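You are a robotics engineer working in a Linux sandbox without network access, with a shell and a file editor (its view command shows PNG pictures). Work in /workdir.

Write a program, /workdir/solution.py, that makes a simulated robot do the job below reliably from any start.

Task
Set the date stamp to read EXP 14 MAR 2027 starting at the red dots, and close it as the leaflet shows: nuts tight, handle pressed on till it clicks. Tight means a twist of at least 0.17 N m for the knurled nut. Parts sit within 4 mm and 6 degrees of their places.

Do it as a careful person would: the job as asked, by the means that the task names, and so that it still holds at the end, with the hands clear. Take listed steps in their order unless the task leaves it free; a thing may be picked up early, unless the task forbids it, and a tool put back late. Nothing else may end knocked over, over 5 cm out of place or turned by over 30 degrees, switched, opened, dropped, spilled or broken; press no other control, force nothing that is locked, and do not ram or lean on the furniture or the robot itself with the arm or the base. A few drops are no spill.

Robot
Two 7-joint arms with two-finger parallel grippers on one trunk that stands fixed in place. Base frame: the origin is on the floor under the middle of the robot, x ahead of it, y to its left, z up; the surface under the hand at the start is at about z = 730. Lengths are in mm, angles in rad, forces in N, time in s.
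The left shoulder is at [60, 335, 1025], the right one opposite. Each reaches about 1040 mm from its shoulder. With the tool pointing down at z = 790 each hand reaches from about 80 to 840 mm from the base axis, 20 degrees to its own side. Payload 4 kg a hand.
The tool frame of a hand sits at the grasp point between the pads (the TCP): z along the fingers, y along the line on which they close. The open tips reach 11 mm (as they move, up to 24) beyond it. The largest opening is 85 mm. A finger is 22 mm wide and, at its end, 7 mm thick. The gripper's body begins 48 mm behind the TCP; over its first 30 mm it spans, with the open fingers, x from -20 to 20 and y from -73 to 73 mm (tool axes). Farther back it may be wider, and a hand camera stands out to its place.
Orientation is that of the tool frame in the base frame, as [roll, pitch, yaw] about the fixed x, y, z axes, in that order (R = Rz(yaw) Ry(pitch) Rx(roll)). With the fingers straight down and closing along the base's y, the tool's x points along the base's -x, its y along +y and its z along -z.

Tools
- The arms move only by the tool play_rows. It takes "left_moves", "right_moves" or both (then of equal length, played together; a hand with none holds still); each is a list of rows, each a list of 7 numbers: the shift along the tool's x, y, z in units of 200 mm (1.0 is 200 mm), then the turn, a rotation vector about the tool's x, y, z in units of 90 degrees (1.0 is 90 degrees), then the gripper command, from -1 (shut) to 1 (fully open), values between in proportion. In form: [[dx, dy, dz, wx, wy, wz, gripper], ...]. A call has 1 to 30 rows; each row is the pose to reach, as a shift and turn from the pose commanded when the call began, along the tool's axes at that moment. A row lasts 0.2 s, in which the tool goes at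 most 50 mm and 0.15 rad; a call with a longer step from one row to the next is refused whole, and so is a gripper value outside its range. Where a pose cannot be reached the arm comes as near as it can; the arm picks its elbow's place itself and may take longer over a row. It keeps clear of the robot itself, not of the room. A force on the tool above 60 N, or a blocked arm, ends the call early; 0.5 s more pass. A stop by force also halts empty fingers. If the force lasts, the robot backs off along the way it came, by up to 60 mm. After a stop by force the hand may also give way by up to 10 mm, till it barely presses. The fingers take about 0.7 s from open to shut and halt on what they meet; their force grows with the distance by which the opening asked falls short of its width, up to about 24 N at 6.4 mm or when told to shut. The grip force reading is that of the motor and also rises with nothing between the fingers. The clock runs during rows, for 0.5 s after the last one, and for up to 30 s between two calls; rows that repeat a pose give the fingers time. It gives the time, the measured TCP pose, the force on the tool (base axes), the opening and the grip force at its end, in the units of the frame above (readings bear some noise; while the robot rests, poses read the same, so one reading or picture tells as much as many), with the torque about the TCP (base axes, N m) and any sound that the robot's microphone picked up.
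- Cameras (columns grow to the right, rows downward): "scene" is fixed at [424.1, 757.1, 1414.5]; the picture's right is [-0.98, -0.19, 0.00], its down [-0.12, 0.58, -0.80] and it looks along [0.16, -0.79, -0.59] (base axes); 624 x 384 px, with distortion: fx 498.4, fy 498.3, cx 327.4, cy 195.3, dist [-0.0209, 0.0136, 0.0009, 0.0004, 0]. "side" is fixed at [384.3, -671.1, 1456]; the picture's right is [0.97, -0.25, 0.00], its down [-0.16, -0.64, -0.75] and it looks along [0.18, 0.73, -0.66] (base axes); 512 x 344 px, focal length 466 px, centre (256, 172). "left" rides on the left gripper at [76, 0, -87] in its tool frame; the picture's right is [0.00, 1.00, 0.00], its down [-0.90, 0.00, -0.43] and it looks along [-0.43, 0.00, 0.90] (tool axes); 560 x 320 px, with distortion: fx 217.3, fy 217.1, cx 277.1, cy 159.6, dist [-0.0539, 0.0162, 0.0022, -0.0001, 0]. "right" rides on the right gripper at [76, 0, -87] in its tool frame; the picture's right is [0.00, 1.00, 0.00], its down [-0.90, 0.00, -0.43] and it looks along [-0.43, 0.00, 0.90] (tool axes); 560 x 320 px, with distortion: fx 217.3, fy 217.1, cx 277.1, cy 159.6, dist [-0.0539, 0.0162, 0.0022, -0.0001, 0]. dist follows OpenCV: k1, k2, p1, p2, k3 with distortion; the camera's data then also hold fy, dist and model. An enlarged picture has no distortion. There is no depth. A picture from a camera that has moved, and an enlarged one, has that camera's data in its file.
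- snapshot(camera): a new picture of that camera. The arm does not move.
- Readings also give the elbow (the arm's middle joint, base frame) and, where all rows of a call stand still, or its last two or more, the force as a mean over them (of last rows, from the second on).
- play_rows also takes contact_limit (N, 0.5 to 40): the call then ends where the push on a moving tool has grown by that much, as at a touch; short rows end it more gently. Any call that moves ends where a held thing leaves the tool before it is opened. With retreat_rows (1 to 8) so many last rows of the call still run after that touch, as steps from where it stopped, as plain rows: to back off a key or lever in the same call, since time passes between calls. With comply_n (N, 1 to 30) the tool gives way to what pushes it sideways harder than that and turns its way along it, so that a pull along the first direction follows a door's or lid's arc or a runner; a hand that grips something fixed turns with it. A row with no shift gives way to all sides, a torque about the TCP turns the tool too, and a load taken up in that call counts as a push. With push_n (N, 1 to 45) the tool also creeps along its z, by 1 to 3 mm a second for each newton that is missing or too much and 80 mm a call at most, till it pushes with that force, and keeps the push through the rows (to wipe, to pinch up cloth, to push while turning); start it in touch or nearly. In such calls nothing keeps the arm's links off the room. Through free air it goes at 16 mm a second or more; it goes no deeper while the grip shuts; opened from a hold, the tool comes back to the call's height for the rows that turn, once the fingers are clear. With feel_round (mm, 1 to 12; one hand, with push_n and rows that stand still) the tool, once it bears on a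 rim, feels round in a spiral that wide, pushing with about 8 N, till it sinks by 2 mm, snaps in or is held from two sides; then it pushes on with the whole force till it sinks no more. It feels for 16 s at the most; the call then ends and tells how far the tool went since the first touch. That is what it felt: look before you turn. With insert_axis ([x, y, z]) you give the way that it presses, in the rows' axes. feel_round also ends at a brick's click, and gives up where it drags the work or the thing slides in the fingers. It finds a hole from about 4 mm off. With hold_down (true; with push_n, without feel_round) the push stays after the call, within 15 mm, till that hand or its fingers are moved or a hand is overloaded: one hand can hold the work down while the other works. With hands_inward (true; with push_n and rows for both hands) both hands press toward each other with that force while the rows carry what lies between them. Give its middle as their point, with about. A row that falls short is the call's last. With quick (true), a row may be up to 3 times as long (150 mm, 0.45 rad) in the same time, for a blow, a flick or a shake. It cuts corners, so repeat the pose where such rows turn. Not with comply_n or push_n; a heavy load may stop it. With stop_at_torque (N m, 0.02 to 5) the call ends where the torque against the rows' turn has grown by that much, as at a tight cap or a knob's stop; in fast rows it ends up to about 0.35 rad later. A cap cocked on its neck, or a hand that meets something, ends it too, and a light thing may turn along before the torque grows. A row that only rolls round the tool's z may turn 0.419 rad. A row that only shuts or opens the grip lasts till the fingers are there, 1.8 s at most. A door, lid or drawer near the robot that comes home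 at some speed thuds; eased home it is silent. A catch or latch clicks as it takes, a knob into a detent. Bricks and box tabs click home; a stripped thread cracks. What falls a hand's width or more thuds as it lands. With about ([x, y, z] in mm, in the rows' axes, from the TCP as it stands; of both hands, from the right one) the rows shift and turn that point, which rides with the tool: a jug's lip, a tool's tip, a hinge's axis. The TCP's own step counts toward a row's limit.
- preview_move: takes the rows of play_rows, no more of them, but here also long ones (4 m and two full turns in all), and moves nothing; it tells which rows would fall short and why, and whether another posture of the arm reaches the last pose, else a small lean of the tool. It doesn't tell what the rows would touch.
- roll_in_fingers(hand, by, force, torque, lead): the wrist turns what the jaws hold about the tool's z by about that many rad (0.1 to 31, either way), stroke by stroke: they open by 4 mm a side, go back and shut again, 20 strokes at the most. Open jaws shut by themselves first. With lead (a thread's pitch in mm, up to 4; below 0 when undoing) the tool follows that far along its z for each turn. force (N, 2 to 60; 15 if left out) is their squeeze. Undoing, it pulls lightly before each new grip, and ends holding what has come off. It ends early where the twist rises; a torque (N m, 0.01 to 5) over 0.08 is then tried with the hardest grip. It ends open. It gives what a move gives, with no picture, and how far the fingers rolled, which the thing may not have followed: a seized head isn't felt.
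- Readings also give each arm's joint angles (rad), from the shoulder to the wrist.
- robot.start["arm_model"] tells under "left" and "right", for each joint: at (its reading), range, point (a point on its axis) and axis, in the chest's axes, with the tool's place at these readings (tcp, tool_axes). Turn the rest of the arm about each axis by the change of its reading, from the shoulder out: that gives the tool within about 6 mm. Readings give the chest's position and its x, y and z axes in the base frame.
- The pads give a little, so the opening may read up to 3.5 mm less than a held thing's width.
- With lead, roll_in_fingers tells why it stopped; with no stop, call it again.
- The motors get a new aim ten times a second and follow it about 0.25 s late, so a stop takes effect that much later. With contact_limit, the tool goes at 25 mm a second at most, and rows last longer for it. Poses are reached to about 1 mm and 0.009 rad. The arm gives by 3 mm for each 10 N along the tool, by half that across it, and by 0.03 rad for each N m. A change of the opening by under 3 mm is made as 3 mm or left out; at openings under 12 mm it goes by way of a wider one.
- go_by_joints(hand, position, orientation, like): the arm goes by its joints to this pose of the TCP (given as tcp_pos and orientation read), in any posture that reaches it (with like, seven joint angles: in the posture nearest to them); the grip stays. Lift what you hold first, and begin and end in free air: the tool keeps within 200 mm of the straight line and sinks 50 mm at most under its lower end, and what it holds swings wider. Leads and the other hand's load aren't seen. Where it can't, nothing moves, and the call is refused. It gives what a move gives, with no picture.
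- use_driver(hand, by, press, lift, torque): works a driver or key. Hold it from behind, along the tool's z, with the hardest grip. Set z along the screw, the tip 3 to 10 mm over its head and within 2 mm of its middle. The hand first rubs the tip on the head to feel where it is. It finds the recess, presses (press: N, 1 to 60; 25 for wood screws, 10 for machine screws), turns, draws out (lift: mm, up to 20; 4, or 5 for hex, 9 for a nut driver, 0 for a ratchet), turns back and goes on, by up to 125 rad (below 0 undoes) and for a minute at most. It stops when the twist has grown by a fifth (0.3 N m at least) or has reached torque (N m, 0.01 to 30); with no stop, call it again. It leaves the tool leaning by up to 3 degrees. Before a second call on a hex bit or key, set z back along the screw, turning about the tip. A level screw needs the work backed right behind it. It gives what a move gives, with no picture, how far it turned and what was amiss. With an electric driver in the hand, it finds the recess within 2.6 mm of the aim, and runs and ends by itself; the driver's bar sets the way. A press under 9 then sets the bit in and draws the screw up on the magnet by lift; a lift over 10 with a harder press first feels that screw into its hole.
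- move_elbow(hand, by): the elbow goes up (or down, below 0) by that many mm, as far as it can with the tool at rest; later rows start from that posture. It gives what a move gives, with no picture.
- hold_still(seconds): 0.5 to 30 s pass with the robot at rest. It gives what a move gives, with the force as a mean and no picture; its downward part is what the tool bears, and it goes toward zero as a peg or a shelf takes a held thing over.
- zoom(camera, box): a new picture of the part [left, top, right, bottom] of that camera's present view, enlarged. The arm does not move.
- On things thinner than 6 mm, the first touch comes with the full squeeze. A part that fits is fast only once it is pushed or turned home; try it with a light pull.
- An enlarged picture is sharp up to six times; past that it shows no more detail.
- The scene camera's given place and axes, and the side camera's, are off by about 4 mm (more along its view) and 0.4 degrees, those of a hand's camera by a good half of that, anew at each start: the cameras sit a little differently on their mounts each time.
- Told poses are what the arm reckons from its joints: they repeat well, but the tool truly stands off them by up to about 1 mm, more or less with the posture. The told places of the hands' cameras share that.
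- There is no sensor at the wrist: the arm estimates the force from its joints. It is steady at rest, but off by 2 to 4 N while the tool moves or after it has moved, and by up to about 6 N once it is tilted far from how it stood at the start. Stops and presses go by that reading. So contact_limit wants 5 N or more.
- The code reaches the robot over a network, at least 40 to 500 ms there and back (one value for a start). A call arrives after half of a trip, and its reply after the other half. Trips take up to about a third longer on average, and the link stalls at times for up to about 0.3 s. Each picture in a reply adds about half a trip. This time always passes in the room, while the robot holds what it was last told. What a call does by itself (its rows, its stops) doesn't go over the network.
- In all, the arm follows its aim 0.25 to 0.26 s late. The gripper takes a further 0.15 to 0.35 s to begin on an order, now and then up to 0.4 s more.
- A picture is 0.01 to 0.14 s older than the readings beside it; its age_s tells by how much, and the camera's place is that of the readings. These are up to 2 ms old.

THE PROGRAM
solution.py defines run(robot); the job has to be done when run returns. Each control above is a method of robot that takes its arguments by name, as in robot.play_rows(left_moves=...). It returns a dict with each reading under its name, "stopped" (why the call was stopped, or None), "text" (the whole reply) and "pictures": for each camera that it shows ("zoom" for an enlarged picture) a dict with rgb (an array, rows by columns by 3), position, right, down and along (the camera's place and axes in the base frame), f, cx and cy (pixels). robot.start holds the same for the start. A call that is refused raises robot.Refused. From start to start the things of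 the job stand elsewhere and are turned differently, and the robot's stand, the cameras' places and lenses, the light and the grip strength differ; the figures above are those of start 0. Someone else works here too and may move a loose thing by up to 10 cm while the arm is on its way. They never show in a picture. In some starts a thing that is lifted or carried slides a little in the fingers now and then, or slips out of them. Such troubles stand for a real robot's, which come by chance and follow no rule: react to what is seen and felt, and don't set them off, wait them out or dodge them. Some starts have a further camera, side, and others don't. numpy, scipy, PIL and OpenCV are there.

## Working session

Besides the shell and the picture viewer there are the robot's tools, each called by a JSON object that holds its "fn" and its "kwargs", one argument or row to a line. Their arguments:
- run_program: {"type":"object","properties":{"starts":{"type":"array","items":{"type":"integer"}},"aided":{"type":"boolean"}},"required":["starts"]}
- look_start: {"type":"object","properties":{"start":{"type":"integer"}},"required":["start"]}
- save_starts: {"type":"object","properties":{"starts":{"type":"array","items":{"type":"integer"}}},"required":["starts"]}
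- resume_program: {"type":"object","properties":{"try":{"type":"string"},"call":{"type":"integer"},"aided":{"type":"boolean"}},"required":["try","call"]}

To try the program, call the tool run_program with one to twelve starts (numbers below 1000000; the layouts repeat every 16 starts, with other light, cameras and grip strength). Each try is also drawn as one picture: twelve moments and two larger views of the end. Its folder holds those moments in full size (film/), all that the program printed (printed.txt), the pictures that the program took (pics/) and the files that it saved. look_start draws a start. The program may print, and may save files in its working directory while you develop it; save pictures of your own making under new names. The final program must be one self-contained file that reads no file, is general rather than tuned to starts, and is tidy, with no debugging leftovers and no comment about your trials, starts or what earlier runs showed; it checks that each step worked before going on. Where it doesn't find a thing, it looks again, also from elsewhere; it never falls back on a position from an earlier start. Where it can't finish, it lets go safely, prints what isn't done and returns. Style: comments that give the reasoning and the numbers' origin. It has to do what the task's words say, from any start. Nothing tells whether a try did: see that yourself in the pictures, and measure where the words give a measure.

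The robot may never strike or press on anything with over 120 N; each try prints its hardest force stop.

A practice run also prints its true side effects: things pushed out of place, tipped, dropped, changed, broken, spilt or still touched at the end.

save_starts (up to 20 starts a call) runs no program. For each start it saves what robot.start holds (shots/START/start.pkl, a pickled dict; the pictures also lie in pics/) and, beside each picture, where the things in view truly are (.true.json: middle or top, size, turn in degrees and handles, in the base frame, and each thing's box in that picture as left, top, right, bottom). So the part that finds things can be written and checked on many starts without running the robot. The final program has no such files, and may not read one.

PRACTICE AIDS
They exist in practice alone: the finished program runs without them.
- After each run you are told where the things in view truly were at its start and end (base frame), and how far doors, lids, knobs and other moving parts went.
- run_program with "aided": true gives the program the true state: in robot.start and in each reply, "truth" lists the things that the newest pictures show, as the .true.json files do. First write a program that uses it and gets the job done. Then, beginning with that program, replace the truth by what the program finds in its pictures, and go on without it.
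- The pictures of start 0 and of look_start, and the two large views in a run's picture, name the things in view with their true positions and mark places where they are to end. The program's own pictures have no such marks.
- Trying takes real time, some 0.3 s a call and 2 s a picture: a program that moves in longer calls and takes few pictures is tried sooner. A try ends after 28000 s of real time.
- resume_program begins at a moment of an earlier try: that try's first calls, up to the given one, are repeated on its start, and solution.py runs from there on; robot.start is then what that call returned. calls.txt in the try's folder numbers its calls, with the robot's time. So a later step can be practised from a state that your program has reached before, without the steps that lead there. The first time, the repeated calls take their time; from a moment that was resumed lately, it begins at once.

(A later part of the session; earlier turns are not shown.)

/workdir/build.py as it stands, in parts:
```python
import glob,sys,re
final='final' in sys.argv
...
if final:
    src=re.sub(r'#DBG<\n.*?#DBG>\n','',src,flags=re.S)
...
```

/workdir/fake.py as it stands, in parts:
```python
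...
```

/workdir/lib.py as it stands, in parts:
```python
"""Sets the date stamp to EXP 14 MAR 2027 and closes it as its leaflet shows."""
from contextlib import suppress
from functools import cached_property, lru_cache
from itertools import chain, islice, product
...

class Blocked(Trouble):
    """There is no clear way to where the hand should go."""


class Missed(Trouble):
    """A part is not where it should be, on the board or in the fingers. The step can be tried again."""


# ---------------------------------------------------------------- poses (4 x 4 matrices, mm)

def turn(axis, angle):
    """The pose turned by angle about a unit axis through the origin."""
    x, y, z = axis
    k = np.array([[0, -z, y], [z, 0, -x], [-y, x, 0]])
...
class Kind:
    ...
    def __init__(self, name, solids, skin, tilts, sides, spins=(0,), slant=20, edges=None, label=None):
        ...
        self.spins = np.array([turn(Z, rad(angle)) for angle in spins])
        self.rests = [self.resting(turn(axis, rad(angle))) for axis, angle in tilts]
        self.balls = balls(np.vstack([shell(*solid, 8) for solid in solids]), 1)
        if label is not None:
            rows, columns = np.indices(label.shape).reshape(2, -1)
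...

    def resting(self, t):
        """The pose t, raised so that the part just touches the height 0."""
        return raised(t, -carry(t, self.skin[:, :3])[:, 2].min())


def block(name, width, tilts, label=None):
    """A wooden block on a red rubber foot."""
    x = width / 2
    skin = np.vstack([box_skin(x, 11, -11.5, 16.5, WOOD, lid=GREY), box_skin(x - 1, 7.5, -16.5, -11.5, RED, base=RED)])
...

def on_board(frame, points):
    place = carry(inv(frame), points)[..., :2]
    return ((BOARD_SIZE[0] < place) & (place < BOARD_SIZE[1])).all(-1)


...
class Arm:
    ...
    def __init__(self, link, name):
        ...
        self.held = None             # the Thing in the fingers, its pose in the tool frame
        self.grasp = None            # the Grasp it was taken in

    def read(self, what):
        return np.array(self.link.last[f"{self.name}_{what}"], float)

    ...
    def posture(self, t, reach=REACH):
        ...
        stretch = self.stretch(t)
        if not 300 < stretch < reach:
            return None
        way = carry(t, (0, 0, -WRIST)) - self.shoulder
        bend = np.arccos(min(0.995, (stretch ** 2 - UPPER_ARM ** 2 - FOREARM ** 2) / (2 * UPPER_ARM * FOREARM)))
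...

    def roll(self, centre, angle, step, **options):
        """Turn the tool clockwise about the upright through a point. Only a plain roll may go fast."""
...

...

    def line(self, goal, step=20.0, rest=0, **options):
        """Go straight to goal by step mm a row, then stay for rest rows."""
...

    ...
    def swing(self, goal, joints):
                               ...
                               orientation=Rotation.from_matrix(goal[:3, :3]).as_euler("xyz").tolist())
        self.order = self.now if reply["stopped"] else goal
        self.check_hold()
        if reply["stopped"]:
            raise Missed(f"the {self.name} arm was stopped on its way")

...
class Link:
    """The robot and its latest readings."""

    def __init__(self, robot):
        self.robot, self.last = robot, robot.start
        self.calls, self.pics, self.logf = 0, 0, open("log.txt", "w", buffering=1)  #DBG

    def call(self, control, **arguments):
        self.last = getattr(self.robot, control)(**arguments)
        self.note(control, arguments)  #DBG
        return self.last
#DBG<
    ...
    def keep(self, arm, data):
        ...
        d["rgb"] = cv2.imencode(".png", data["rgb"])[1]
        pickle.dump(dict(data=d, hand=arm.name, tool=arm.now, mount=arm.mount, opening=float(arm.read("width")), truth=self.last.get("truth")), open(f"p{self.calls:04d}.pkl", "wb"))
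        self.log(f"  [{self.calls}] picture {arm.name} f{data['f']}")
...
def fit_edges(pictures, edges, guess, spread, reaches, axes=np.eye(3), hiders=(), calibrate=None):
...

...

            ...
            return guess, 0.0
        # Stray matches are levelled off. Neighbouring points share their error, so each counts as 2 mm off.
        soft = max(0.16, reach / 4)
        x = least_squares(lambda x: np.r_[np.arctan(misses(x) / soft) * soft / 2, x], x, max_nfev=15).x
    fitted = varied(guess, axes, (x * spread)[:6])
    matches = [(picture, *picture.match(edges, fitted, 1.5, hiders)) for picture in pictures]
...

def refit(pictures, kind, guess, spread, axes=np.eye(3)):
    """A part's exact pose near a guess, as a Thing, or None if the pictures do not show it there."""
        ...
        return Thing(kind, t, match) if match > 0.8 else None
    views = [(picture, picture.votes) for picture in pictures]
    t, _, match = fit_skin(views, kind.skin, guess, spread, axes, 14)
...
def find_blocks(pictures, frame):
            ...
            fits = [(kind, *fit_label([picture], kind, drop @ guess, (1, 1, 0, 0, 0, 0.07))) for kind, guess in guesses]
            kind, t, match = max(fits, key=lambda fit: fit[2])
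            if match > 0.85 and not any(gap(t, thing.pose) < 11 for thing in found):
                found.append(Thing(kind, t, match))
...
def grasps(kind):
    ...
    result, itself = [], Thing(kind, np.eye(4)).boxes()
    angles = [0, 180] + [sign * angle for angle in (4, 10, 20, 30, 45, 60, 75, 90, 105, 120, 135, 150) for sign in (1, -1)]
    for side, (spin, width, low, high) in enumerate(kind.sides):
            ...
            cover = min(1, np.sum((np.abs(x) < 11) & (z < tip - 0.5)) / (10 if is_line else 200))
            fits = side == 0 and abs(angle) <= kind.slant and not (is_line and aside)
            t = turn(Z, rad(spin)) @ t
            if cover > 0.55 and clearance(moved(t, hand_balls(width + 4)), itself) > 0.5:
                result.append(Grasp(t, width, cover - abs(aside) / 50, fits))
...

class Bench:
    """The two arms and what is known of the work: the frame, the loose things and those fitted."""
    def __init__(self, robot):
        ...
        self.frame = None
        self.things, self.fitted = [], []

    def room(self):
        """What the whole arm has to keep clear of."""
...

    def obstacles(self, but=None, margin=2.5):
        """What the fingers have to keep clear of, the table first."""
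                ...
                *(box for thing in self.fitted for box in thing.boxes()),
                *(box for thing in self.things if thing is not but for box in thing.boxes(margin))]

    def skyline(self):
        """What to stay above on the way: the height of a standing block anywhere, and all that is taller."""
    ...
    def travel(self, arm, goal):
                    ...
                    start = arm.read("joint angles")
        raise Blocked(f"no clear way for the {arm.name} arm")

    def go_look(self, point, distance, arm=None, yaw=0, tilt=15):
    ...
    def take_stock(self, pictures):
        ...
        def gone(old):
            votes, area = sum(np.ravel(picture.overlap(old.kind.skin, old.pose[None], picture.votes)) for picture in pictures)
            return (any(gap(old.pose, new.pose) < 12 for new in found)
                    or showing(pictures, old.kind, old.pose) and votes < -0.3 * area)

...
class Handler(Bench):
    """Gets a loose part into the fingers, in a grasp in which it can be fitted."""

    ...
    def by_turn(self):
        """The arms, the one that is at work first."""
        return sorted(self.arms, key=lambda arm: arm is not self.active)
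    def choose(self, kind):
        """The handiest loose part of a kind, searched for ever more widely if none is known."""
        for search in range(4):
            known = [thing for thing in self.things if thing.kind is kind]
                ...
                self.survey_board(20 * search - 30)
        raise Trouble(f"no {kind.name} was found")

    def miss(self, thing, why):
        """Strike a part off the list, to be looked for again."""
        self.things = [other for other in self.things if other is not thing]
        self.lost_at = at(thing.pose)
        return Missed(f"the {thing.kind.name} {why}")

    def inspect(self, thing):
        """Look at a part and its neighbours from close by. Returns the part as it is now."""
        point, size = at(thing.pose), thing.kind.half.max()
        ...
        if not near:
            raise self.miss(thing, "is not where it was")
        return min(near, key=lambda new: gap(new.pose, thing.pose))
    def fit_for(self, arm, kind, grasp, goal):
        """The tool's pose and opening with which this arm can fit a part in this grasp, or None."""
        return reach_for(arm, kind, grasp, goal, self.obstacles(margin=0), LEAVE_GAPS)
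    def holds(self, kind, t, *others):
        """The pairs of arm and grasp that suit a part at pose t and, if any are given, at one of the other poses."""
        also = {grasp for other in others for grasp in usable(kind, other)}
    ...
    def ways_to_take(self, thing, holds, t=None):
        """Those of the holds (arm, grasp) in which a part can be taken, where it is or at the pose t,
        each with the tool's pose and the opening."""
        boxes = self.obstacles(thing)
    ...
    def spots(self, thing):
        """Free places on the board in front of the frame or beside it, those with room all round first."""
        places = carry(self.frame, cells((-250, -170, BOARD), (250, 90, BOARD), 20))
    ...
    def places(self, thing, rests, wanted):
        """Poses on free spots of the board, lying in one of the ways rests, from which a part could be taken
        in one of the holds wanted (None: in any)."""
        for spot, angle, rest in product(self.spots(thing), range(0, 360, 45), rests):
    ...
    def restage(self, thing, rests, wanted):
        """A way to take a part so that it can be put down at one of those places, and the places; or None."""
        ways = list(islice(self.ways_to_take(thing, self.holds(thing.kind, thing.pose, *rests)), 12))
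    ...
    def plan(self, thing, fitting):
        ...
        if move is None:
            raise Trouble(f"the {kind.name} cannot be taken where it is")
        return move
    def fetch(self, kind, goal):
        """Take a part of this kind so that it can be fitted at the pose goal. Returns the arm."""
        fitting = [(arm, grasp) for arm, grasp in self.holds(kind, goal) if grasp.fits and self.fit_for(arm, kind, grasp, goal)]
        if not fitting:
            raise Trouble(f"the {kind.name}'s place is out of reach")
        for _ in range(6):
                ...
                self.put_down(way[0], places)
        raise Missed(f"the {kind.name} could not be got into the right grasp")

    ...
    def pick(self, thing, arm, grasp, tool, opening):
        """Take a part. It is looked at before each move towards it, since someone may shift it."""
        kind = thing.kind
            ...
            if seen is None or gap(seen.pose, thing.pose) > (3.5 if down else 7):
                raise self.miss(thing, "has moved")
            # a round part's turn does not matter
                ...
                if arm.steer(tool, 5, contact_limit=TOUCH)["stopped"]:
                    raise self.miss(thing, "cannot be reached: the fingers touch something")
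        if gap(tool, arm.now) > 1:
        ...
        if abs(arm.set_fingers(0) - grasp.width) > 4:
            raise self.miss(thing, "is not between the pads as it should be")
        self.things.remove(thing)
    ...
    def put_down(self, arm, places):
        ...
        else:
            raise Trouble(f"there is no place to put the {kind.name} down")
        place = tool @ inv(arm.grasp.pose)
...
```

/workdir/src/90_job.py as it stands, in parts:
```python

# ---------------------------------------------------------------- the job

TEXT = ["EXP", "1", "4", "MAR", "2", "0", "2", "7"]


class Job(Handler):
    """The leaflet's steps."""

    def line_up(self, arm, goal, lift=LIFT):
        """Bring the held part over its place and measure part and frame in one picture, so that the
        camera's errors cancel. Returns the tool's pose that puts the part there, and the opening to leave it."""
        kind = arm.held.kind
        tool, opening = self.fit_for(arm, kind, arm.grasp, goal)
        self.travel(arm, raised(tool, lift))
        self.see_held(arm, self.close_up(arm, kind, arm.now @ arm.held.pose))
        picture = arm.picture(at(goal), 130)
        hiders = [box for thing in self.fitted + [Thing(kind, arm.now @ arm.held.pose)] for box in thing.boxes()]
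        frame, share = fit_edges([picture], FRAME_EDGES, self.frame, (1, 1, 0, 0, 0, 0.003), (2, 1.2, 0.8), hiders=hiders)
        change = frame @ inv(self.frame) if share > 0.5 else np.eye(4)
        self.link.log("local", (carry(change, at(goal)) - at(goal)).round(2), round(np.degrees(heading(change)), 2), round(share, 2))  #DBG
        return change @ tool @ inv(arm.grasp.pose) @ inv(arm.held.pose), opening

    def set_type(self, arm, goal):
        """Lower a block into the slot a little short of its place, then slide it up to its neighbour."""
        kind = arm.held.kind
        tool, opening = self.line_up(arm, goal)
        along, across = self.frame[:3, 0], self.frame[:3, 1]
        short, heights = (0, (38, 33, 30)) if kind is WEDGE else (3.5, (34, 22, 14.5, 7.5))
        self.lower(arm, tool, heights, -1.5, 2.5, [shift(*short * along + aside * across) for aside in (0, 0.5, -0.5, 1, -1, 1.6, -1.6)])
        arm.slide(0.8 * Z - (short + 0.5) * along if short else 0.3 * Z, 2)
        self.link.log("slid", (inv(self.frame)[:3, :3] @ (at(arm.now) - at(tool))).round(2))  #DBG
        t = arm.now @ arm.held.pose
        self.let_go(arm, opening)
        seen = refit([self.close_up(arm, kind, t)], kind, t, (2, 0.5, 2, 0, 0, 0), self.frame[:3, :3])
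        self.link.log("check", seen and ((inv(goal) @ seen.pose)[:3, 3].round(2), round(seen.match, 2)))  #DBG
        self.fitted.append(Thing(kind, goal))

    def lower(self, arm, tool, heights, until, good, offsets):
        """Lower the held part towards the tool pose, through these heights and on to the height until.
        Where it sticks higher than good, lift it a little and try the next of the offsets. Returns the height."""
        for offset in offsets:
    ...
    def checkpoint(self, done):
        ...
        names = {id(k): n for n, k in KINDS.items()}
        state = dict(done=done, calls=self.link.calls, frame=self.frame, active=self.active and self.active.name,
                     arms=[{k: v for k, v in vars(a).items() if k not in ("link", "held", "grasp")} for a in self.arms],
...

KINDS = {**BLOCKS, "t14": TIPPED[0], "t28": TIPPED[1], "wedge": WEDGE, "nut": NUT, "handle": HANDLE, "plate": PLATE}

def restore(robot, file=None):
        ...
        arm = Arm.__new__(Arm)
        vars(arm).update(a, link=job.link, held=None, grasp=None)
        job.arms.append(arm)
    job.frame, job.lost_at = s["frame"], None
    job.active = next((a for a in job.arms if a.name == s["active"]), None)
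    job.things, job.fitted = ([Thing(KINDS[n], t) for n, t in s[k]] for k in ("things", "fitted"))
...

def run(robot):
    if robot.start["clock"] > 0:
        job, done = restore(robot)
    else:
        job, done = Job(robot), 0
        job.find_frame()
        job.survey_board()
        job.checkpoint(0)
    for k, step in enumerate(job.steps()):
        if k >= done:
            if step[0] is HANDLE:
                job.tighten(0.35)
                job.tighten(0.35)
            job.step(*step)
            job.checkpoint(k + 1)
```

```bash
cd /workdir; python3 - <<'E'
from ed import *
sub('45','''        # Stray matches are levelled off. Neighbouring points share their error, so each counts as 2 mm off.
        soft = max(0.16, reach / 4)
        x = least_squares(lambda x: np.r_[np.arctan(misses(x) / soft) * soft / 2, x], x, max_nfev=15).x''',
'''        # Stray matches are levelled off. Neighbouring points share their error, so each counts as
        # 0.6 mm off, and as 2 mm among the many of a calibration.
        soft, error = max(0.16, reach / 4), 2 if calibrate else 0.6
        x = least_squares(lambda x: np.r_[np.arctan(misses(x) / soft) * soft / error, x], x, max_nfev=15).x''')
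E
python3 build.py; cat > t17.py <<'E'
from dbg import *
import re
for run in ('018_start3','018_start4','018_start0','018_start12'):
    last=None; ns=[]; done=0
    for l in open(f'runs/{run}/log.txt'):
        m=re.match(r'  \[(\d+)\] picture',l)
        if m: last=int(m[1])
        if l.startswith('== done'): done=int(l.split()[2])
        if l.startswith('local'): ns.append((last,done))
    for n,done in ns:
        j,_=job(run,done); kind,place,_=list(j.steps())[done]; goal=j.frame@shift(*place)
        p=P(run,n); held=Thing(kind,level(raised(goal,50))).boxes(1)
        hid=[b for t in j.fitted if t.kind is not PLATE for b in t.boxes()]+held; o=[]
        for sz in (0,1):
            f,s=fit_edges([p],FRAME_EDGES,j.frame,(1,1,sz,0,0,0.003),(2.5,1.5,1,0.8),hiders=hid)
            o+=[(inv(j.frame)@f@shift(*place))[:3,3]-place,round(s,2)]
        print(run[-7:],n,kind.name,p.arm.name[0],*o)
E
python3 t17.py
```

```text
_start3 106 EXP l [ 0.37 -0.93  0.  ] 0.7 [ 0.35 -0.93  0.09] 0.69
_start3 130 1 l [-0.04 -0.85  0.  ] 0.75 [-0.04 -0.85 -0.04] 0.74
_start3 153 4 l [-0.17 -0.71  0.  ] 0.76 [-0.16 -0.71 -0.23] 0.75
_start3 177 MAR l [ 0.   -0.66  0.  ] 0.59 [ 0.   -0.66  0.01] 0.59
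_start3 201 2 r [ 1.04 -1.12  0.  ] 0.65 [ 0.57 -1.17  0.7 ] 0.62
_start3 224 0 r [-0.02 -0.23  0.  ] 0.64 [ 0.74 -0.24  0.89] 0.74
_start3 248 2 r [ 1.24 -0.43  0.  ] 0.78 [ 0.79 -0.44  0.73] 0.77
_start3 271 7 r [ 0.93 -0.28  0.  ] 0.74 [ 0.67 -0.31  0.95] 0.86
_start3 328 wedge r [ 0.52 -0.29 -0.  ] 0.88 [ 0.15 -0.34  0.63] 0.88
_start3 351 plate r [ 0.44 -0.58 -0.  ] 0.87 [ 0.84 -0.34  0.76] 0.92
_start3 375 nut r [ 0.62 -1.46 -0.  ] 0.8 [ 0.89 -1.18  0.87] 0.83
_start3 424 nut l [-0.31  0.15 -0.  ] 0.64 [-0.2   0.1   0.34] 0.64
_start3 923 handle l [ 0.   -0.06 -0.  ] 0.53 [-0.19 -0.1   0.28] 0.51
_start4 86 EXP r [0.81 0.54 0.  ] 0.79 [0.75 0.54 0.41] 0.78
_start4 109 1 r [ 0.72 -0.38  0.  ] 0.83 [ 0.64 -0.37  0.68] 0.85
_start4 149 4 r [0.53 0.15 0.  ] 0.81 [0.51 0.19 0.48] 0.83
_start4 173 MAR r [0.   0.32 0.  ] 0.58 [0.   0.34 0.2 ] 0.58
_start4 196 2 r [0.2  0.01 0.  ] 0.73 [-0.06  0.02  0.39] 0.72
_start4 220 0 l [ 0.41 -0.12  0.  ] 0.76 [ 0.3  -0.11  0.13] 0.76
_start4 259 2 l [ 0.55 -0.55  0.  ] 0.76 [ 0.47 -0.53  0.15] 0.76
_start4 283 7 l [ 0.24 -0.65  0.  ] 0.86 [ 0.15 -0.65  0.1 ] 0.86
_start4 325 wedge l [ 0.38 -0.68 -0.  ] 0.95 [ 0.34 -0.68  0.07] 0.95
_start4 347 plate l [-0.16  0.14 -0.  ] 0.82 [-0.22  0.06  0.26] 0.82
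_start4 368 nut l [-0.56  0.55  0.  ] 0.85 [-0.44  0.49  0.31] 0.85
_start4 432 nut l [ 0.67 -1.39  0.  ] 0.61 [ 0.62 -1.35 -0.23] 0.6
_start4 820 handle l [-0.32 -0.07  0.  ] 0.67 [-0.41 -0.09  0.26] 0.68
_start0 88 EXP r [ 1.01 -0.87  0.  ] 0.8 [ 1.   -0.87  0.39] 0.82
_start0 130 1 l [0.22 0.7  0.  ] 0.82 [ 0.22  0.71 -0.06] 0.82
_start0 172 4 l [0.51 0.86 0.  ] 0.76 [ 0.52  0.86 -0.08] 0.75
_start0 195 MAR l [0.   0.84 0.  ] 0.57 [ 0.    0.85 -0.15] 0.58
_start0 218 2 l [-0.16  0.94  0.  ] 0.73 [-0.05  0.95 -0.16] 0.75
start12 102 EXP r [0.06 0.54 0.  ] 0.66 [-0.09  0.53  0.55] 0.68
start12 126 1 r [-0.18  1.37  0.  ] 0.66 [-0.23  1.26  0.56] 0.68
start12 150 4 r [-0.58  0.01  0.  ] 0.77 [-0.58  0.05  0.44] 0.78
start12 174 MAR r [-0.   -0.23  0.  ] 0.59 [-0.   -0.19  0.7 ] 0.6
start12 197 2 r [-0.04 -0.22  0.  ] 0.73 [-0.27 -0.18  0.4 ] 0.72
start12 220 0 r [ 0.38 -0.09  0.  ] 0.71 [-0.08 -0.09  0.54] 0.71
```

```bash
cd /workdir; cat ed.py
python3 - <<'E'
from ed import *
# ---- exceptions
cut('10','class Blocked','# ---------------------------------------------------------------- poses','''class Missed(Trouble):
    """A part is not where it should be, on the board, in the fingers or in the stamp. The step can be tried again."""


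class Blocked(Missed):
    """There is no clear way to where the hand should go."""


''')
sub('00','from contextlib import suppress\nfrom functools import cached_property, lru_cache','import re\nfrom contextlib import suppress\nfrom functools import cached_property, lru_cache, partial')
# ---- kinds
sub('20','''        self.rests = [self.resting(turn(axis, rad(angle))) for axis, angle in tilts]
''','''        self.rests = [self.resting(turn(axis, rad(angle))) for axis, angle in tilts]
        self.upright = self.resting(np.eye(4))
''','''        return raised(t, -carry(t, self.skin[:, :3])[:, 2].min())
''','''        return raised(t, -carry(t, self.skin[:, :3])[:, 2].min())

    def settled(self, t):
        """The way of lying that is nearest to the pose t."""
        return max(self.rests + [self.upright], key=lambda rest: rest[2, :3] @ t[2, :3])
''','''def on_board(frame, points):
    place = carry(inv(frame), points)[..., :2]
    return ((BOARD_SIZE[0] < place) & (place < BOARD_SIZE[1])).all(-1)
''','''def on_board(frame, points, margin=0.0):
    place = carry(inv(frame), points)[..., :2]
    return ((BOARD_SIZE[0] < place - margin) & (place + margin < BOARD_SIZE[1])).all(-1)


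def on_frame(frame, point):
    return (np.abs(carry(inv(frame), point)[:2]) < (107, 19.5)).all()
''')
# ---- arm
cut('30','    def roll(self, centre','    def line(','''    def roll(self, angle, torque, lead):
        """Turn what is between the fingers stroke by stroke. Returns how far they turned and why they stopped."""
        reply = self.link.call("roll_in_fingers", hand=self.name, by=float(angle), torque=torque, lead=lead)
        self.link.log("keys", [k for k in reply if not k.startswith(("left", "right", "chest"))])  #DBG
        self.order, self.opening = self.now, self.width
        return float(re.search(r"fingers rolled: (\\S+)", reply["text"])[1]), reply["stopped"] or ""

    @property
    def holding(self):
        # the pads give by up to 3.5 mm
        return self.held is not None and self.width > self.grasp.width - 4

    def check_hold(self):
        if self.held and not self.holding:
            raise Missed(f"the {self.held.kind.name} left the fingers")

''')
sub('30','''        self.grasp = None            # the Grasp it was taken in
''','''        self.grasp = None            # the Grasp it was taken in
        self.aloft = self.now[2, 3]  # the height at which it last was in free air
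        self.barred = []             # poses that it found no way to
''','''        if not 300 < stretch < reach:
            return None
''','''        if not 300 < stretch < reach or any(gap(t, other) < 25 and np.linalg.norm(six(inv(t) @ other)[3:]) < 0.4
                                            for other in self.barred):
            return None
''','''        self.order = self.now if reply["stopped"] else goal
        self.check_hold()
''','''        self.order, self.aloft = self.now if reply["stopped"] else goal, self.now[2, 3]
        self.check_hold()
''','''        self.robot, self.last = robot, robot.start
''','''        self.robot, self.last = robot, robot.start
        self.sounds = []
''','''        self.note(control, arguments)  #DBG
''','''        self.sounds += re.findall(r"heard: (.*)", self.last["text"])
        self.note(control, arguments)  #DBG
''','''"""The robot and its latest readings."""''','''"""The robot, its latest readings and what its microphone has heard."""''',
'''truth=self.last.get("truth")),''','''truth=self.last.get("truth"), held=arm.held and (arm.held.kind.name, arm.held.pose)),''')
# ---- fitting
cut('45','def refit','    views = [(picture, picture.votes)','''def likeness(picture, kind, poses):
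    """For each pose of a block, the correlation of the picture with its whole label, rim and all."""
    points = kind.label_points @ poses[:, :3, :3].transpose(0, 2, 1) + poses[:, None, :3, 3]
    return standard(picture.sample(picture.brightness(at(poses[0])), picture.pixels(points))) @ standard(kind.label.ravel())


def refit(pictures, kind, guess, spread, axes=np.eye(3)):
    """A part's exact pose near a guess, as a Thing, or None if the pictures do not show it there."""
    spread = np.array(spread, float)
    if kind.label is not None:
        t, match = fit_label(pictures, kind, guess, spread / 2, axes)
        if match < 0.9:       # too far off for that: search more widely first
            t = climb(partial(likeness, pictures[0], kind), guess, 1.5 * spread, axes, 6, 800)
            t, match = max((t, match), fit_label(pictures, kind, t, spread / 2, axes), key=lambda fit: fit[1])
        return Thing(kind, t, match) if match > 0.83 else None
''')
sub('45','''            t = climb(partial(likeness, pictures[0], kind), guess, 1.5 * spread, axes, 6, 800)
            t, match = max((t, match), fit_label(pictures, kind, t, spread / 2, axes), key=lambda fit: fit[1])''',
'''            guess = climb(partial(likeness, pictures[0], kind), guess, 1.5 * spread, axes, 6, 800)
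            t, match = max((t, match), fit_label(pictures, kind, guess, spread / 2, axes), key=lambda fit: fit[1])''')
sub('50','''            kind, t, match = max(fits, key=lambda fit: fit[2])
            if match > 0.85 and''','''            # the 0 has no underline: only its place within the rim tells which way up it is
            kind, t, match = max(fits, key=lambda fit: fit[2] + 0.3 * likeness(picture, fit[0], fit[1][None])[0])
            if match > 0.88 and''')
# ---- grasps
sub('60','''(4, 10, 20, 30, 45, 60, 75, 90, 105, 120, 135, 150)''','''(4, 10, 20, 30, 45, 55, 65, 78, 90, 102, 115, 125, 135, 150)''',
'''            fits = side == 0 and abs(angle) <= kind.slant and not (is_line and aside)
''','''            fits = side == 0 and abs(angle) <= kind.slant and not (is_line and aside) and cover > 0.55
''','''            if cover > 0.55 and clearance''','''            if cover > 0.4 and clearance''')
# ---- bench
sub('70','''        raise Blocked(f"no clear way for the {arm.name} arm")
''','''        arm.barred.append(goal)
        raise Blocked(f"the {arm.name} arm found no clear way")
''','''            return (any(gap(old.pose, new.pose) < 12 for new in found)
''','''            # near the board's edge the height may have been mistaken, so only the place on the table counts
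            return (any(gap(level(old.pose, 0), level(new.pose, 0)) < 13 for new in found)
''','''    def obstacles(self, but=None, margin=2.5):''','''    def obstacles(self, but=None):''','''for box in thing.boxes(margin))]

    def skyline''','''for box in thing.boxes(self.margin))]

    def skyline''','''        self.things, self.fitted = [], []
''','''        self.things, self.fitted = [], []
        self.margin = MARGIN
''','''class Bench:''','''MARGIN = 2.5                     # kept from loose things, whose places are known to about 2 mm


class Bench:''')
E
cat > src/80_handling.py <<'E'


# ---------------------------------------------------------------- taking parts and putting them down

PICK_GAPS = (8, 5.5, 3.5)        # room beside each pad on the way to a part, the most that neighbours allow
LEAVE_GAPS = (4,)
TOUCH = 8.0                      # N; the force reading is off by up to 6 N
SPARES = [BLOCKS[name] for name in ("3", "5", "MAY")]       # not needed, so left where they are


class Handler(Bench):
    """Gets a loose part into the fingers, in a grasp in which it can be fitted."""

    def __init__(self, robot):
        super().__init__(robot)
        self.lost_at = None           # where a part was last seen before it went missing
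        self.misses = []              # the poses at which parts turned out not to be

    def by_turn(self):
        """The arms, the one that is at work first."""
        return sorted(self.arms, key=lambda arm: arm is not self.active)

    def choose(self, kind):
        """The handiest loose part of a kind, searched for ever more widely if none is known.
        Each miss at a place costs one more search before that place is believed again."""
        def doubt(thing):
            return sum(gap(thing.pose, t) < 15 for t in self.misses)

        for search in range(5):
            trusted = [thing for thing in self.things if doubt(thing) <= search]
            # a label that is nowhere to be seen must be on a block that has tipped over
            tipped = [thing for thing in trusted if thing.kind in TIPPED and kind.label is not None
                      and thing.kind.half[0] == kind.half[0] and self.lost_at is None]
            known = [thing for thing in trusted if thing.kind is kind] or tipped
            if known:
                self.lost_at = None
                return min(known, key=lambda thing: (doubt(thing), not on_board(self.frame, at(thing.pose), -5),
                                                     thing.match < 0.4, gap(thing.pose, self.frame)))
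            if self.lost_at is not None:
                place, self.lost_at = carry(inv(self.frame), self.lost_at)[:2], None
                self.survey(np.clip(place + [(0, 0), (-70, 60), (-70, -60), (70, -60), (70, 60)], (-330, -200), (330, 110)))
            else:
                self.survey_board(15 * search - 30)
        raise Trouble(f"no {kind.name} was found")

    def miss(self, thing, why):
        """Strike a part off the list, to be looked for again."""
        self.things = [other for other in self.things if other is not thing]
        self.lost_at = at(thing.pose)
        self.misses.append(thing.pose)
        return Missed(f"the {thing.kind.name} {why}")

    def inspect(self, thing):
        """Look at a part and its neighbours from close by. Returns the part as it is now."""
        point, size = at(thing.pose), thing.kind.half.max()
        distance, span = 180 + 2.5 * size, 120 + 1.5 * size
        pictures = [self.go_look(point, distance).picture(point, span)]
        if not on_frame(self.frame, point):
            near = [new for new in self.take_stock(pictures) if gap(new.pose, thing.pose) < 20]
            if not near:
                raise self.miss(thing, "is not where it was")
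            thing = min(near, key=lambda new: gap(new.pose, thing.pose))
            if (lean(thing.pose) < 0.2 or thing.kind is HANDLE) and on_board(self.frame, at(thing.pose), 12):
                return thing
        # One view does not tell what a part stands on or how it leans.
        pictures += [self.go_look(point, distance - 40, yaw=yaw, tilt=45).picture(point, span - 40) for yaw in (-60, 60)]
        tips = 0.3 * (thing.kind in TIPPED or thing.kind is WEDGE and lean(thing.pose) > 0.2)
        sight = unit(at(thing.pose) - at(pictures[0].camera))
        fits = [refit(pictures, thing.kind, shift(*rise * sight / sight[2]) @ thing.pose, (2, 2, 3, tips, tips, 1.5 / size))
                for rise in (0, BOARD - TABLE, TABLE - BOARD)]
        self.link.log("views", *[fit and (at(fit.pose).round(1), round(np.degrees(lean(fit.pose))), round(fit.match, 2)) for fit in fits])  #DBG
        if not any(fits):
            raise self.miss(thing, "does not look the same from other sides")
        thing.pose = max(filter(None, fits), key=lambda fit: fit.match).pose
        return thing

    def fit_for(self, arm, kind, grasp, goal):
        """The tool's pose and opening with which this arm can fit a part in this grasp, or None."""
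        return reach_for(arm, kind, grasp, goal, self.obstacles(self.things), LEAVE_GAPS)

    def holds(self, kind, t, *others):
        """The pairs of arm and grasp that suit a part at pose t and, if any are given, at one of the other poses."""
        also = {grasp for other in others for grasp in usable(kind, other)}
        return [(arm, grasp) for grasp in usable(kind, t) if grasp in also or not others for arm in self.by_turn()]

    def ways_to_take(self, thing, holds, t=None):
        """Those of the holds (arm, grasp) in which a part can be taken, where it is or at the pose t,
        each with the tool's pose and the opening."""
        boxes = self.obstacles([thing])
        for arm, grasp in holds:
            reach = reach_for(arm, thing.kind, grasp, thing.pose if t is None else t, boxes, PICK_GAPS)
            if reach:
                yield arm, grasp, *reach

    def spots(self, thing):
        """Free places on the board in front of the frame or beside it, those with room all round first."""
        places = carry(self.frame, cells((-250, -170, BOARD), (250, 110, BOARD), 20))
        boxes = self.obstacles([thing] if thing.kind is PLATE else [])[2:]
        room = np.min([box.distance(places + 10 * Z) for box in boxes], 0)
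        stretch = np.max([np.linalg.norm((places - arm.shoulder)[:, :2], axis=1) for arm in self.arms], 0)
        cost = 6 * np.maximum(0, 65 - room) + np.abs(stretch - 600) + 0.3 * np.linalg.norm(places - at(self.frame), axis=1)
        chosen = []
        for k in np.argsort(cost):
            if room[k] > 38 and all(np.linalg.norm(places[k] - other) > 55 for other in chosen):
                chosen.append(places[k])
        return chosen[:12]

    def places(self, thing, rests, wanted):
        """Poses on free spots of the board, lying in one of the ways rests, from which a part could be taken
        in one of the holds wanted (None: in any)."""
        kind, boxes = thing.kind, self.obstacles([thing])[2:]
        for spot, angle, rest in product(self.spots(thing), range(0, 360, 45), rests):
            t = shift(*spot) @ turn(Z, heading(self.frame) + rad(angle)) @ rest
            fits = clearance(moved(t, kind.balls), boxes) > 5 and on_board(self.frame, carry(t, kind.balls[:, :3])).all()
            if fits and (wanted is None or any(self.ways_to_take(thing, wanted, t))):
                yield t

    def restage(self, thing, rests, wanted):
        """A way to take a part so that it can be put down at one of those places, and the places; or None."""
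        ways = list(islice(self.ways_to_take(thing, self.holds(thing.kind, thing.pose, *rests)), 12))
        places = self.places(thing, rests, wanted) if ways else []
        for t in places:
            for way in ways:
                if way[1] in usable(thing.kind, t) and any(self.ways_to_take(thing, [way[:2]], t)):
                    return way, chain([t], places)
        return None

    def plan(self, thing, fitting):
        """The next move with a part, or None: the way to take it and, unless it can go straight into the stamp,
        places to leave it. fitting: the holds in which it could be fitted; None if its label is not yet known."""
        kind = thing.kind
        if lean(thing.pose) < 0.2:
            way = next(self.ways_to_take(thing, fitting or []), None)
            return (way, None) if way else self.restage(thing, [kind.upright], fitting)
        # A quarter turn takes a grasp that leans by 45 degrees, so a part on its head goes on its side first.
        turns = [turn(axis, rad(angle)) for axis in (X, Y) for angle in (90, -90)] if lean(thing.pose) > 2.4 else [np.eye(4)]
        rests, lying = [kind.resting(t) for t in turns], kind.settled(thing.pose)
        # if the hand cannot lean that way here, the part is first moved as it lies
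        return (self.restage(thing, rests, fitting if len(rests) == 1 else None)
                or self.restage(thing, [lying], self.holds(kind, lying, *rests)))

    def make_room(self, thing, fitting):
        """For a part that the fingers cannot get at: a neighbour and the move that takes it out of the way,
        or else the part itself and a move that passes closer to the neighbours."""
        others = [other for other in self.things
                  if other is not thing and other.kind not in SPARES and gap(other.pose, thing.pose) < 130]
        for other in sorted(others, key=lambda other: gap(other.pose, thing.pose)):
            self.things.remove(other)
            in_the_way = self.plan(thing, fitting)
            self.things.append(other)
            if in_the_way and self.restage(other, [other.kind.settled(other.pose)], None):
                other = self.inspect(other)
                return other, self.restage(other, [other.kind.settled(other.pose)], None)
        self.margin = 0
        move = self.plan(thing, fitting)
        self.margin = MARGIN
        return thing, move

    def fetch(self, kind, goal):
        """Take a part of this kind so that it can be fitted at the pose goal. Returns the arm."""
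        fitting = [(arm, grasp) for arm, grasp in self.holds(kind, goal) if grasp.fits and self.fit_for(arm, kind, grasp, goal)]
        if not fitting:
            raise Trouble(f"the {kind.name}'s place is out of reach")
        for _ in range(6):
            thing = self.inspect(self.choose(kind))
            if thing.kind is kind or thing.kind in TIPPED:
                wanted = fitting if thing.kind is kind else None
                move = self.plan(thing, wanted)
                if move is None:
                    thing, move = self.make_room(thing, wanted)
                if move is None:
                    raise self.miss(thing, "cannot be taken where it is")
                way, places = move
                self.pick(thing, *way)
                if places is None:
                    return way[0]
                self.put_down(way[0], places)
        raise Missed(f"the {kind.name} could not be got into the right grasp")

    def close_up(self, arm, kind, t):
        return arm.picture(at(t), max(70, 1.4 * kind.half[0]))

    def pick(self, thing, arm, grasp, tool, opening):
        """Take a part. It is looked at before each move towards it, since someone may shift it."""
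        kind = thing.kind
        self.link.log("pick", kind.name, arm.name, at(thing.pose).round(1), at(tool).round(1), np.degrees([heading(tool), tool_lean(tool)]).round(), opening, (six(grasp.pose)[:3]).round(1), round(grasp.cover, 2))  #DBG
        arm.set_fingers(opening)
        self.travel(arm, hover(tool))
        for down in (False, True):
            seen = refit([self.close_up(arm, kind, thing.pose)], kind, thing.pose, np.multiply(FLAT, (2, 2, 0, 0, 0, 1 / kind.half.max())))
            self.link.log("seen", seen and ((at(seen.pose) - at(thing.pose)).round(2), round(np.degrees(six(seen.pose @ inv(thing.pose))[5]), 2), round(seen.match, 2)))  #DBG
            if seen is None or gap(seen.pose, thing.pose) > (3.5 if down else 7):
                raise self.miss(thing, "has moved")
            # a round part's turn does not matter
            spin = inv(seen.pose) @ pose(thing.pose[:3, :3], at(seen.pose)) if len(kind.spins) > 2 and lean(thing.pose) < 0.3 else np.eye(4)
            tool, thing.pose = seen.pose @ spin @ inv(thing.pose) @ tool, seen.pose @ spin
            if not down:
                arm.steer(backed(tool, 20), 15)
                if arm.steer(tool, 5, contact_limit=TOUCH)["stopped"]:
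                    if gap(tool, arm.now) > 3.5:
                        raise self.miss(thing, "cannot be reached: the fingers touch something")
                    # the table is a little higher than reckoned, and the part with it
                    rise = arm.now[2, 3] + 1 - tool[2, 3]
                    tool, thing.pose = raised(tool, rise), raised(thing.pose, rise)
                    arm.slide(Z)
        if gap(tool, arm.now) > 1:
            arm.steer(tool)
        if abs(arm.set_fingers(0) - grasp.width) > 4:
            arm.set_fingers(opening)
            raise self.miss(thing, "is not between the pads as it should be")
        self.things.remove(thing)
        # the pads centre the part between them and square it up
        off = carry(inv(arm.now), at(tool)) * (1, 0, 1)
        arm.held, arm.grasp = Thing(kind, shift(*off) @ inv(grasp.pose)), grasp
        self.lay = kind.settled(thing.pose)
        self.close_up(arm, kind, thing.pose)  #DBG
        arm.slide(LIFT * Z, 12)

    def see_held(self, arm):
        """Measure where the part is between the pads. Returns whether it still sits about as it was taken."""
        kind, tool = arm.held.kind, arm.now
        taken, axes = tool @ arm.held.pose, np.c_[unit(np.cross(tool[:3, 1], Z)), tool[:3, 1], Z]
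        seen = refit([self.close_up(arm, kind, taken)], kind, taken, (2, 0.5, 0, 0, 0, 0.03 if kind is PLATE else 0), axes)
        self.link.log("held", seen and (((at(seen.pose) - at(taken)) @ axes).round(2), np.degrees(six(seen.pose @ inv(taken))[3:] @ axes).round(2), round(seen.match, 2)))  #DBG
        if seen:
            arm.held.pose = inv(tool) @ seen.pose
        return seen is not None and gap(seen.pose, taken) < 3

    def put_down(self, arm, places):
        """Put the held part down at the first of these poses that the arm can get to and that is free."""
        kind = arm.held.kind
        for place in places:
            reach = arm.grasp in usable(kind, place) and reach_for(arm, kind, arm.grasp, place, self.obstacles(), PICK_GAPS)
            if not reach:
                continue
            tool, opening = reach
            self.link.log("put", at(place).round(1), np.degrees([heading(tool), tool_lean(tool)]).round())  #DBG
            try:
                self.travel(arm, raised(tool, LIFT))
            except Blocked:
                continue
            place = tool @ inv(arm.grasp.pose)
            self.see_held(arm)
            tool = place @ inv(arm.held.pose)
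            if arm.steer(raised(tool, -4), 4, contact_limit=TOUCH)["stopped"]:
                if arm.now[2, 3] > tool[2, 3] + 12:      # more than it can have slid: something lies there
                    arm.barred.append(tool)
                    arm.slide((arm.aloft - arm.now[2, 3]) * Z)
                    continue
                arm.slide(0.5 * Z)
            self.things.append(Thing(kind, place))
            return self.let_go(arm, opening)
        raise Trouble(f"there is no place to put the {kind.name} down")

    def let_go(self, arm, opening):
        arm.held = None
        arm.set_fingers(opening)
        arm.play([backed(arm.order, 8), backed(arm.order, 20), hover(arm.order)])

    def back_off(self):
        """After a miss: get the hand up, and empty. A part that it still holds is put down, to be taken anew."""
        arm = self.active
        if arm is None:
            return
        if arm.held and not arm.holding:
            self.lost_at, arm.held = carry(arm.now, at(arm.held.pose)), None
        if arm.aloft > arm.now[2, 3] + 2:
            arm.slide((arm.aloft - arm.now[2, 3]) * Z, 10)
        if arm.held:
            kind = arm.held.kind
            self.put_down(arm, self.places(arm.held, [kind.upright, self.lay], None))
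E
python3 - <<'E'
from ed import *
sub('70','def obstacles(self, but=None):','def obstacles(self, but=()):','if thing is not but for box','if thing not in but for box')
sub('80','''        self.misses = []              # the poses at which parts turned out not to be
''','''        self.misses = []              # the poses at which parts turned out not to be
        self.lay = None               # the way the part in the fingers lay before it was taken
''','self.obstacles(self.things), LEAVE_GAPS','self.obstacles(), LEAVE_GAPS')
s=open('src/90_job.py').read()
dbg=s[s.index('#DBG<'):s.index('#DBG>')+6]
open('src/90_job.py','w').write('''

# ---------------------------------------------------------------- the job

TEXT = ["EXP", "1", "4", "MAR", "2", "0", "2", "7"]
PLATE_TOP = TYPE_TOP + 10
PITCH = 1.0                      # of the studs' thread; a nut takes about 6.5 turns from its start to the plate
TIGHT = 0.3                      # N m; well over the 0.17 asked for, since the wrist's reading is noisy
TURN = 2 * np.pi


def ring(radius):
    """Sideways offsets to try at a hole: none, then round it, then twice as far round it."""
    return [np.zeros(3)] + [point for size in (radius, 2 * radius) for point in circle(0, size, 6)[[0, 3, 1, 4, 2, 5], :3]]


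class Job(Handler):
    """The leaflet's steps."""

    def __init__(self, robot):
        super().__init__(robot)
        self.turned = dict.fromkeys(STUDS, 0.0)       # how far the nut on each stud has been turned

    def see_frame(self, arm, point):
        """How far the frame is off its reckoned pose round a point, to this camera in this posture.
        That takes in the frame's play in its cradle and the errors of arm and camera, about 1 mm each."""
        things = [thing for thing in self.fitted if thing.kind is not PLATE]
        things += [Thing(arm.held.kind, arm.now @ arm.held.pose)] if arm.held else []
        frame, share = fit_edges([arm.picture(point, 130)], FRAME_EDGES, self.frame, (1, 1, 0, 0, 0, 0.003),
                                 (2.5, 1.5, 1, 0.8), hiders=[box for thing in things for box in thing.boxes()])
        self.link.log("local", (carry(frame @ inv(self.frame), point) - point).round(2), round(share, 2))  #DBG
        return frame @ inv(self.frame) if share > 0.42 else np.eye(4)

    def line_up(self, kind, place):
        """Fetch a part and bring it over its place (in the frame's axes). Part and frame are measured from
        the same pose, so that the camera's errors cancel. Returns the arm, the tool's pose that puts the
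        part there, and the opening to leave it."""
        goal = self.frame @ shift(*place)
        arm = self.fetch(kind, goal)
        reach = self.fit_for(arm, kind, arm.grasp, goal)
        if reach is None:
            raise Missed(f"something is now in the way of fitting the {kind.name}")
        tool, opening = reach
        self.travel(arm, raised(tool, LIFT))
        if not self.see_held(arm):
            raise Missed(f"the {kind.name} has slid in the fingers")
        return arm, self.see_frame(arm, at(goal)) @ tool @ inv(arm.grasp.pose) @ inv(arm.held.pose), opening

    def lower(self, arm, tool, heights, good, offsets):
        """Lower the held part towards the tool pose till it touches, taking aim anew at each of the heights.
        Where it sticks higher than good, lift it a little and try the next of the offsets (frame's axes)."""
        for offset in offsets:
            aim = shift(*self.frame[:3, :3] @ offset) @ tool
            for height in heights:
                if arm.steer(raised(aim, height), 6, contact_limit=TOUCH)["stopped"]:
                    break
            else:
                arm.steer(raised(aim, -1.5), 3, contact_limit=TOUCH)
            proud = arm.now[2, 3] - tool[2, 3]
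            self.link.log("seat", (inv(self.frame)[:3, :3] @ (at(arm.now) - at(aim))).round(2), np.round(offset, 1))  #DBG
            if proud < good:
                return
            arm.slide(6 * Z)
            heights = [proud + 2.5] + [height for height in heights if height < proud]
        raise Missed(f"the {arm.held.kind.name} does not go into its place")

    def leave(self, arm, tool, opening, spread):
        """Let go of a part and see that it sits where the tool pose was to put it."""
        kind, goal = arm.held.kind, tool @ arm.held.pose
        self.let_go(arm, opening)
        seen = refit([self.close_up(arm, kind, goal)], kind, goal, spread, self.frame[:3, :3])
        self.link.log("check", seen and ((inv(self.frame)[:3, :3] @ (at(seen.pose) - at(goal))).round(2), round(seen.match, 2)))  #DBG
        if seen is None or gap(seen.pose, goal) > 3.5 or seen.pose[2, 3] > goal[2, 3] + 2.8:
            if seen:
                self.things.append(seen)
            self.lost_at = at(goal)
            raise Missed(f"the {kind.name} does not sit in its place")
        self.fitted.append(Thing(kind, goal))

    def set_block(self, kind, x):
        """Lower a block into the slot 3.5 mm short of its place, then slide it up to its neighbour.
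        Its foot has only 0.5 mm to spare between the ledges, and stops 4.5 mm too high on them."""
        arm, tool, opening = self.line_up(kind, (x, 0, TYPE_TOP - 16.5))
        offsets = [(3.5, 0, 0), (3.5, 0.5, 0), (3.5, -0.5, 0), (6, 0, 0), (6, 1, 0), (6, -1, 0), (6, 1.6, 0), (6, -1.6, 0)]
        self.lower(arm, tool, (34, 22, 14.5, 7.5), 3, offsets)
        along = self.frame[:3, 0]
        arm.slide(0.8 * Z + ((at(tool) - at(arm.now)) @ along - 0.8) * along, 2, contact_limit=TOUCH)
        self.link.log("slid", (inv(self.frame)[:3, :3] @ (at(arm.now) - at(tool))).round(2))  #DBG
        self.leave(arm, tool, opening, (2, 0.5, 2, 0, 0, 0))

    def set_wedge(self, x):
        arm, tool, opening = self.line_up(WEDGE, (x, 0, TYPE_TOP - 14))
        offsets = [(0, 0, 0), (0, 0.5, 0), (0, -0.5, 0), (1.5, 0, 0), (-1.5, 0, 0), (0, 1.2, 0), (0, -1.2, 0)]
        self.lower(arm, tool, (38, 30, 20, 14), 2.5, offsets)
        arm.slide(0.3 * Z)
        self.leave(arm, tool, opening, (2, 0.5, 1, 0, 0, 0))

    def set_plate(self):
        arm, tool, opening = self.line_up(PLATE, (0, 0, TYPE_TOP + 5))
        self.lower(arm, tool, (36, 26, 19), 2.5, ring(1.2))
        self.leave(arm, tool, opening, (1, 1, 0, 0, 0, 0.005))

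    def set_nut(self, x):
        """Lower a nut over the stud's plain tip (15 mm above its place) to the thread's start (6.5 mm)."""
        arm, tool, opening = self.line_up(NUT, (x, 0, PLATE_TOP + 6.5))
        self.lower(arm, tool, (30, 23, 18), 11, ring(1.2))
        self.fitted.append(Thing(NUT, arm.now @ arm.held.pose))
        self.let_go(arm, opening)

    def go_over(self, place, opening):
        """Bring a hand over a place (frame's axes), as upright as its reach allows.
        Returns the arm and the tool's pose with the fingertips at that place."""
        point = carry(self.frame, place)
        for tilt, arm in product((0, 2, 3, 4, 8, 12), self.by_turn()):
            away = np.degrees(np.arctan2(*(point - arm.shoulder)[1::-1]))
            tool = backed(shift(*point) @ aimed(away + 180, tilt), fingertip(opening))
            if arm.posture(tool) is not None and arm.posture(raised(tool, 25)) is not None:
                arm.set_fingers(opening)
                self.travel(arm, raised(tool, 25))
                self.link.log("over", arm.name, place, tilt)  #DBG
                return arm, self.see_frame(arm, point) @ tool
        raise Trouble("the stamp is out of reach")

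    def screw(self, x, most):
        """Turn the nut on a stud till it has made most turns in all or is tight; returns whether it is tight.
        With their tips 4 mm over the plate the pads cover the nut all its way down."""
        arm, tool = self.go_over((x, 0, PLATE_TOP + 4), 34)
        tips, stops = carry(tool, fingertip(34) * Z), 0
        # noise can look like a twist, so tight means that it stopped the fingers again at once
        while stops < 2 and self.turned[x] < most * TURN - 0.2:
            aim = shift(*tips - carry(arm.now, fingertip(34) * Z)) @ arm.now
            if gap(aim, arm.now) > 1 and arm.steer(aim, 5, contact_limit=TOUCH)["stopped"]:
                raise Missed("the fingers do not get round the nut")
            rolled, why = arm.roll(min(2 * TURN, most * TURN - self.turned[x]), TIGHT, PITCH)
            self.turned[x] += rolled
            self.link.log("rolled", x, rolled, round(self.turned[x] / TURN, 2), why)  #DBG
            if why and "twist" not in why:
                raise Missed(f"turning a nut was stopped: {why}")
            stops = 0 if not why else stops + 1 if rolled < 1.5 else 1
        if stops == 2 and PROBE and most > 12:  #DBG
            self.probe(arm)  #DBG
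        arm.slide(25 * Z, 10)
        if stops == 2 and self.turned[x] < 4 * TURN:
            raise Trouble("a nut has jammed before it reached the plate")
        return stops == 2

    def tighten(self):
        """Tighten the nuts by turns. One nut drawn down alone would lever the plate up at the other."""
        for k, x in enumerate(2 * STUDS[::-1]):
            if not self.screw(x, 11 + k):
                raise Trouble("a nut does not come tight")

    def set_handle(self):
        """Set the handle on the pin, where it rests 1.4 mm above its place."""
        arm, tool, opening = self.line_up(HANDLE, (0, 0, PLATE_TOP + 34.5))
        self.lower(arm, tool, (30, 24, 19), 8, ring(1.2))
        self.fitted.append(Thing(HANDLE, tool @ arm.held.pose))
        self.let_go(arm, opening)

    def press_handle(self):
        """Press on its top with the shut fingers, ever harder till it clicks; push fits take up to 45 N."""
        arm, tool = self.go_over((0, 0, PLATE_TOP + 69), 0)
        arm.steer(raised(tool, 7))
        if not arm.steer(raised(tool, -6), 2, contact_limit=TOUCH)["stopped"]:
            raise Trouble("the handle does not stand on the pin")
        for force in (15, 25, 35, 45):
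            if not self.clicked():
                arm.play([arm.order] * 8, push_n=force)
                self.link.log("pressed", force, round(arm.now[2, 3] - tool[2, 3], 1))  #DBG
        arm.slide(30 * Z, 10)
        if not self.clicked():
            raise Missed("the handle did not click")

    def clicked(self):
        return any("snap" in sound or "click" in sound for sound in self.link.sounds)

    def look_round(self):
        self.find_frame()
        self.survey_board()

    def steps(self):
        """What is to be done, in the leaflet's order."""
        steps, end = [("finding the parts", self.look_round)], -SLOT_END + 0.3
        for name in TEXT:
            half = BLOCKS[name].half[0]
            steps.append((f"the block {name}", partial(self.set_block, BLOCKS[name], end + half)))
            end += 2 * half
        steps += [("the wedge", partial(self.set_wedge, (end + SLOT_END) / 2)), ("the plate", self.set_plate)]
        for which, x in zip(("first", "second"), STUDS):
            steps += [(f"the {which} nut", partial(self.set_nut, x)), ("running it down", partial(self.screw, x, 5))]
        return steps + [("tightening the nuts", self.tighten), ("the handle", self.set_handle),
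                        ("pressing it home", self.press_handle)]

    def attempt(self, step):
        """Do a step, backing off and starting it afresh after each miss."""
        self.misses = []
        for arm in self.arms:
            arm.barred = []
        for tries in range(10):
            try:
                if tries:
                    self.back_off()
                return step()
            except (Missed, self.link.robot.Refused) as miss:
                print(f"Setback: {miss}.")
                self.link.log("MISSED", miss)  #DBG
        raise Trouble("ten tries did not do it")

    def stand_clear(self):
        """Put down what is held and take the hand at work away."""
        with suppress(Trouble, self.link.robot.Refused):
            self.back_off()
        with suppress(Trouble, self.link.robot.Refused):
            if self.active:
                self.park(self.active)
#DBG<

    def probe(self, arm):
        def mean():
            return float(self.link.call("hold_still", seconds=2)[arm.name + "_torque"][2])
        row = [mean(), mean()]
        arm.set_fingers(0)
        row += [mean()]
        for _ in range(5):
            arm.play([arm.order @ turn(Z, 0.06)])
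            row.append(mean())
        arm.set_fingers(36)
        row.append(mean())
        self.link.log("probe", *row)
#DBG>
'''+dbg.replace('''state = dict(done=done,''','''state = dict(done=done, turned=self.turned,''').replace('''    job.frame, job.lost_at = s["frame"], None
''','''    job.frame, job.lost_at, job.misses, job.margin, job.lay = s["frame"], None, [], MARGIN, None
    job.turned = s.get("turned", dict.fromkeys(STUDS, 0.0))
''').replace("vars(arm).update(a, link=job.link,","vars(arm).update(dict(aloft=0), **a)\n        vars(arm).update(barred=[], link=job.link,").replace('''KINDS = {''','''PROBE = True
KINDS = {''')+'''

def run(robot):
    job = Job(robot)
    steps = job.steps()
#DBG<
    total = len(steps)
    if robot.start["clock"] > 0:
        job, done = restore(robot)
        steps = job.steps()[done + 1:]
#DBG>
    try:
        while steps:
            job.attempt(steps[0][1])
            steps.pop(0)
            job.checkpoint(total - len(steps) - 1)  #DBG
        print("The stamp is set to EXP 14 MAR 2027 and closed.")
    except Trouble as trouble:
        print(f"Stopped: {trouble}. Not done: {', '.join(name for name, _ in steps)}.")
    job.stand_clear()
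''')
E
python3 build.py && python3 -c "import lib"
```

```text
def sub(f,*pairs):
    f='/workdir/src/'+[n for n in __import__('os').listdir('/workdir/src') if n.startswith(f)][0]
    s=open(f).read()
    for a,b in zip(pairs[::2],pairs[1::2]):
        assert s.count(a)==1,(f,a,s.count(a)); s=s.replace(a,b)
    open(f,'w').write(s)
def cut(f,a,b,new):
    """replace from the start of a up to the start of b (None = end)"""
    f='/workdir/src/'+[n for n in __import__('os').listdir('/workdir/src') if n.startswith(f)][0]
    s=open(f).read(); assert s.count(a)==1,(f,a,s.count(a)); i=s.index(a); j=len(s) if b is None else s.index(b,i+1)
    open(f,'w').write(s[:i]+new+s[j:])
```

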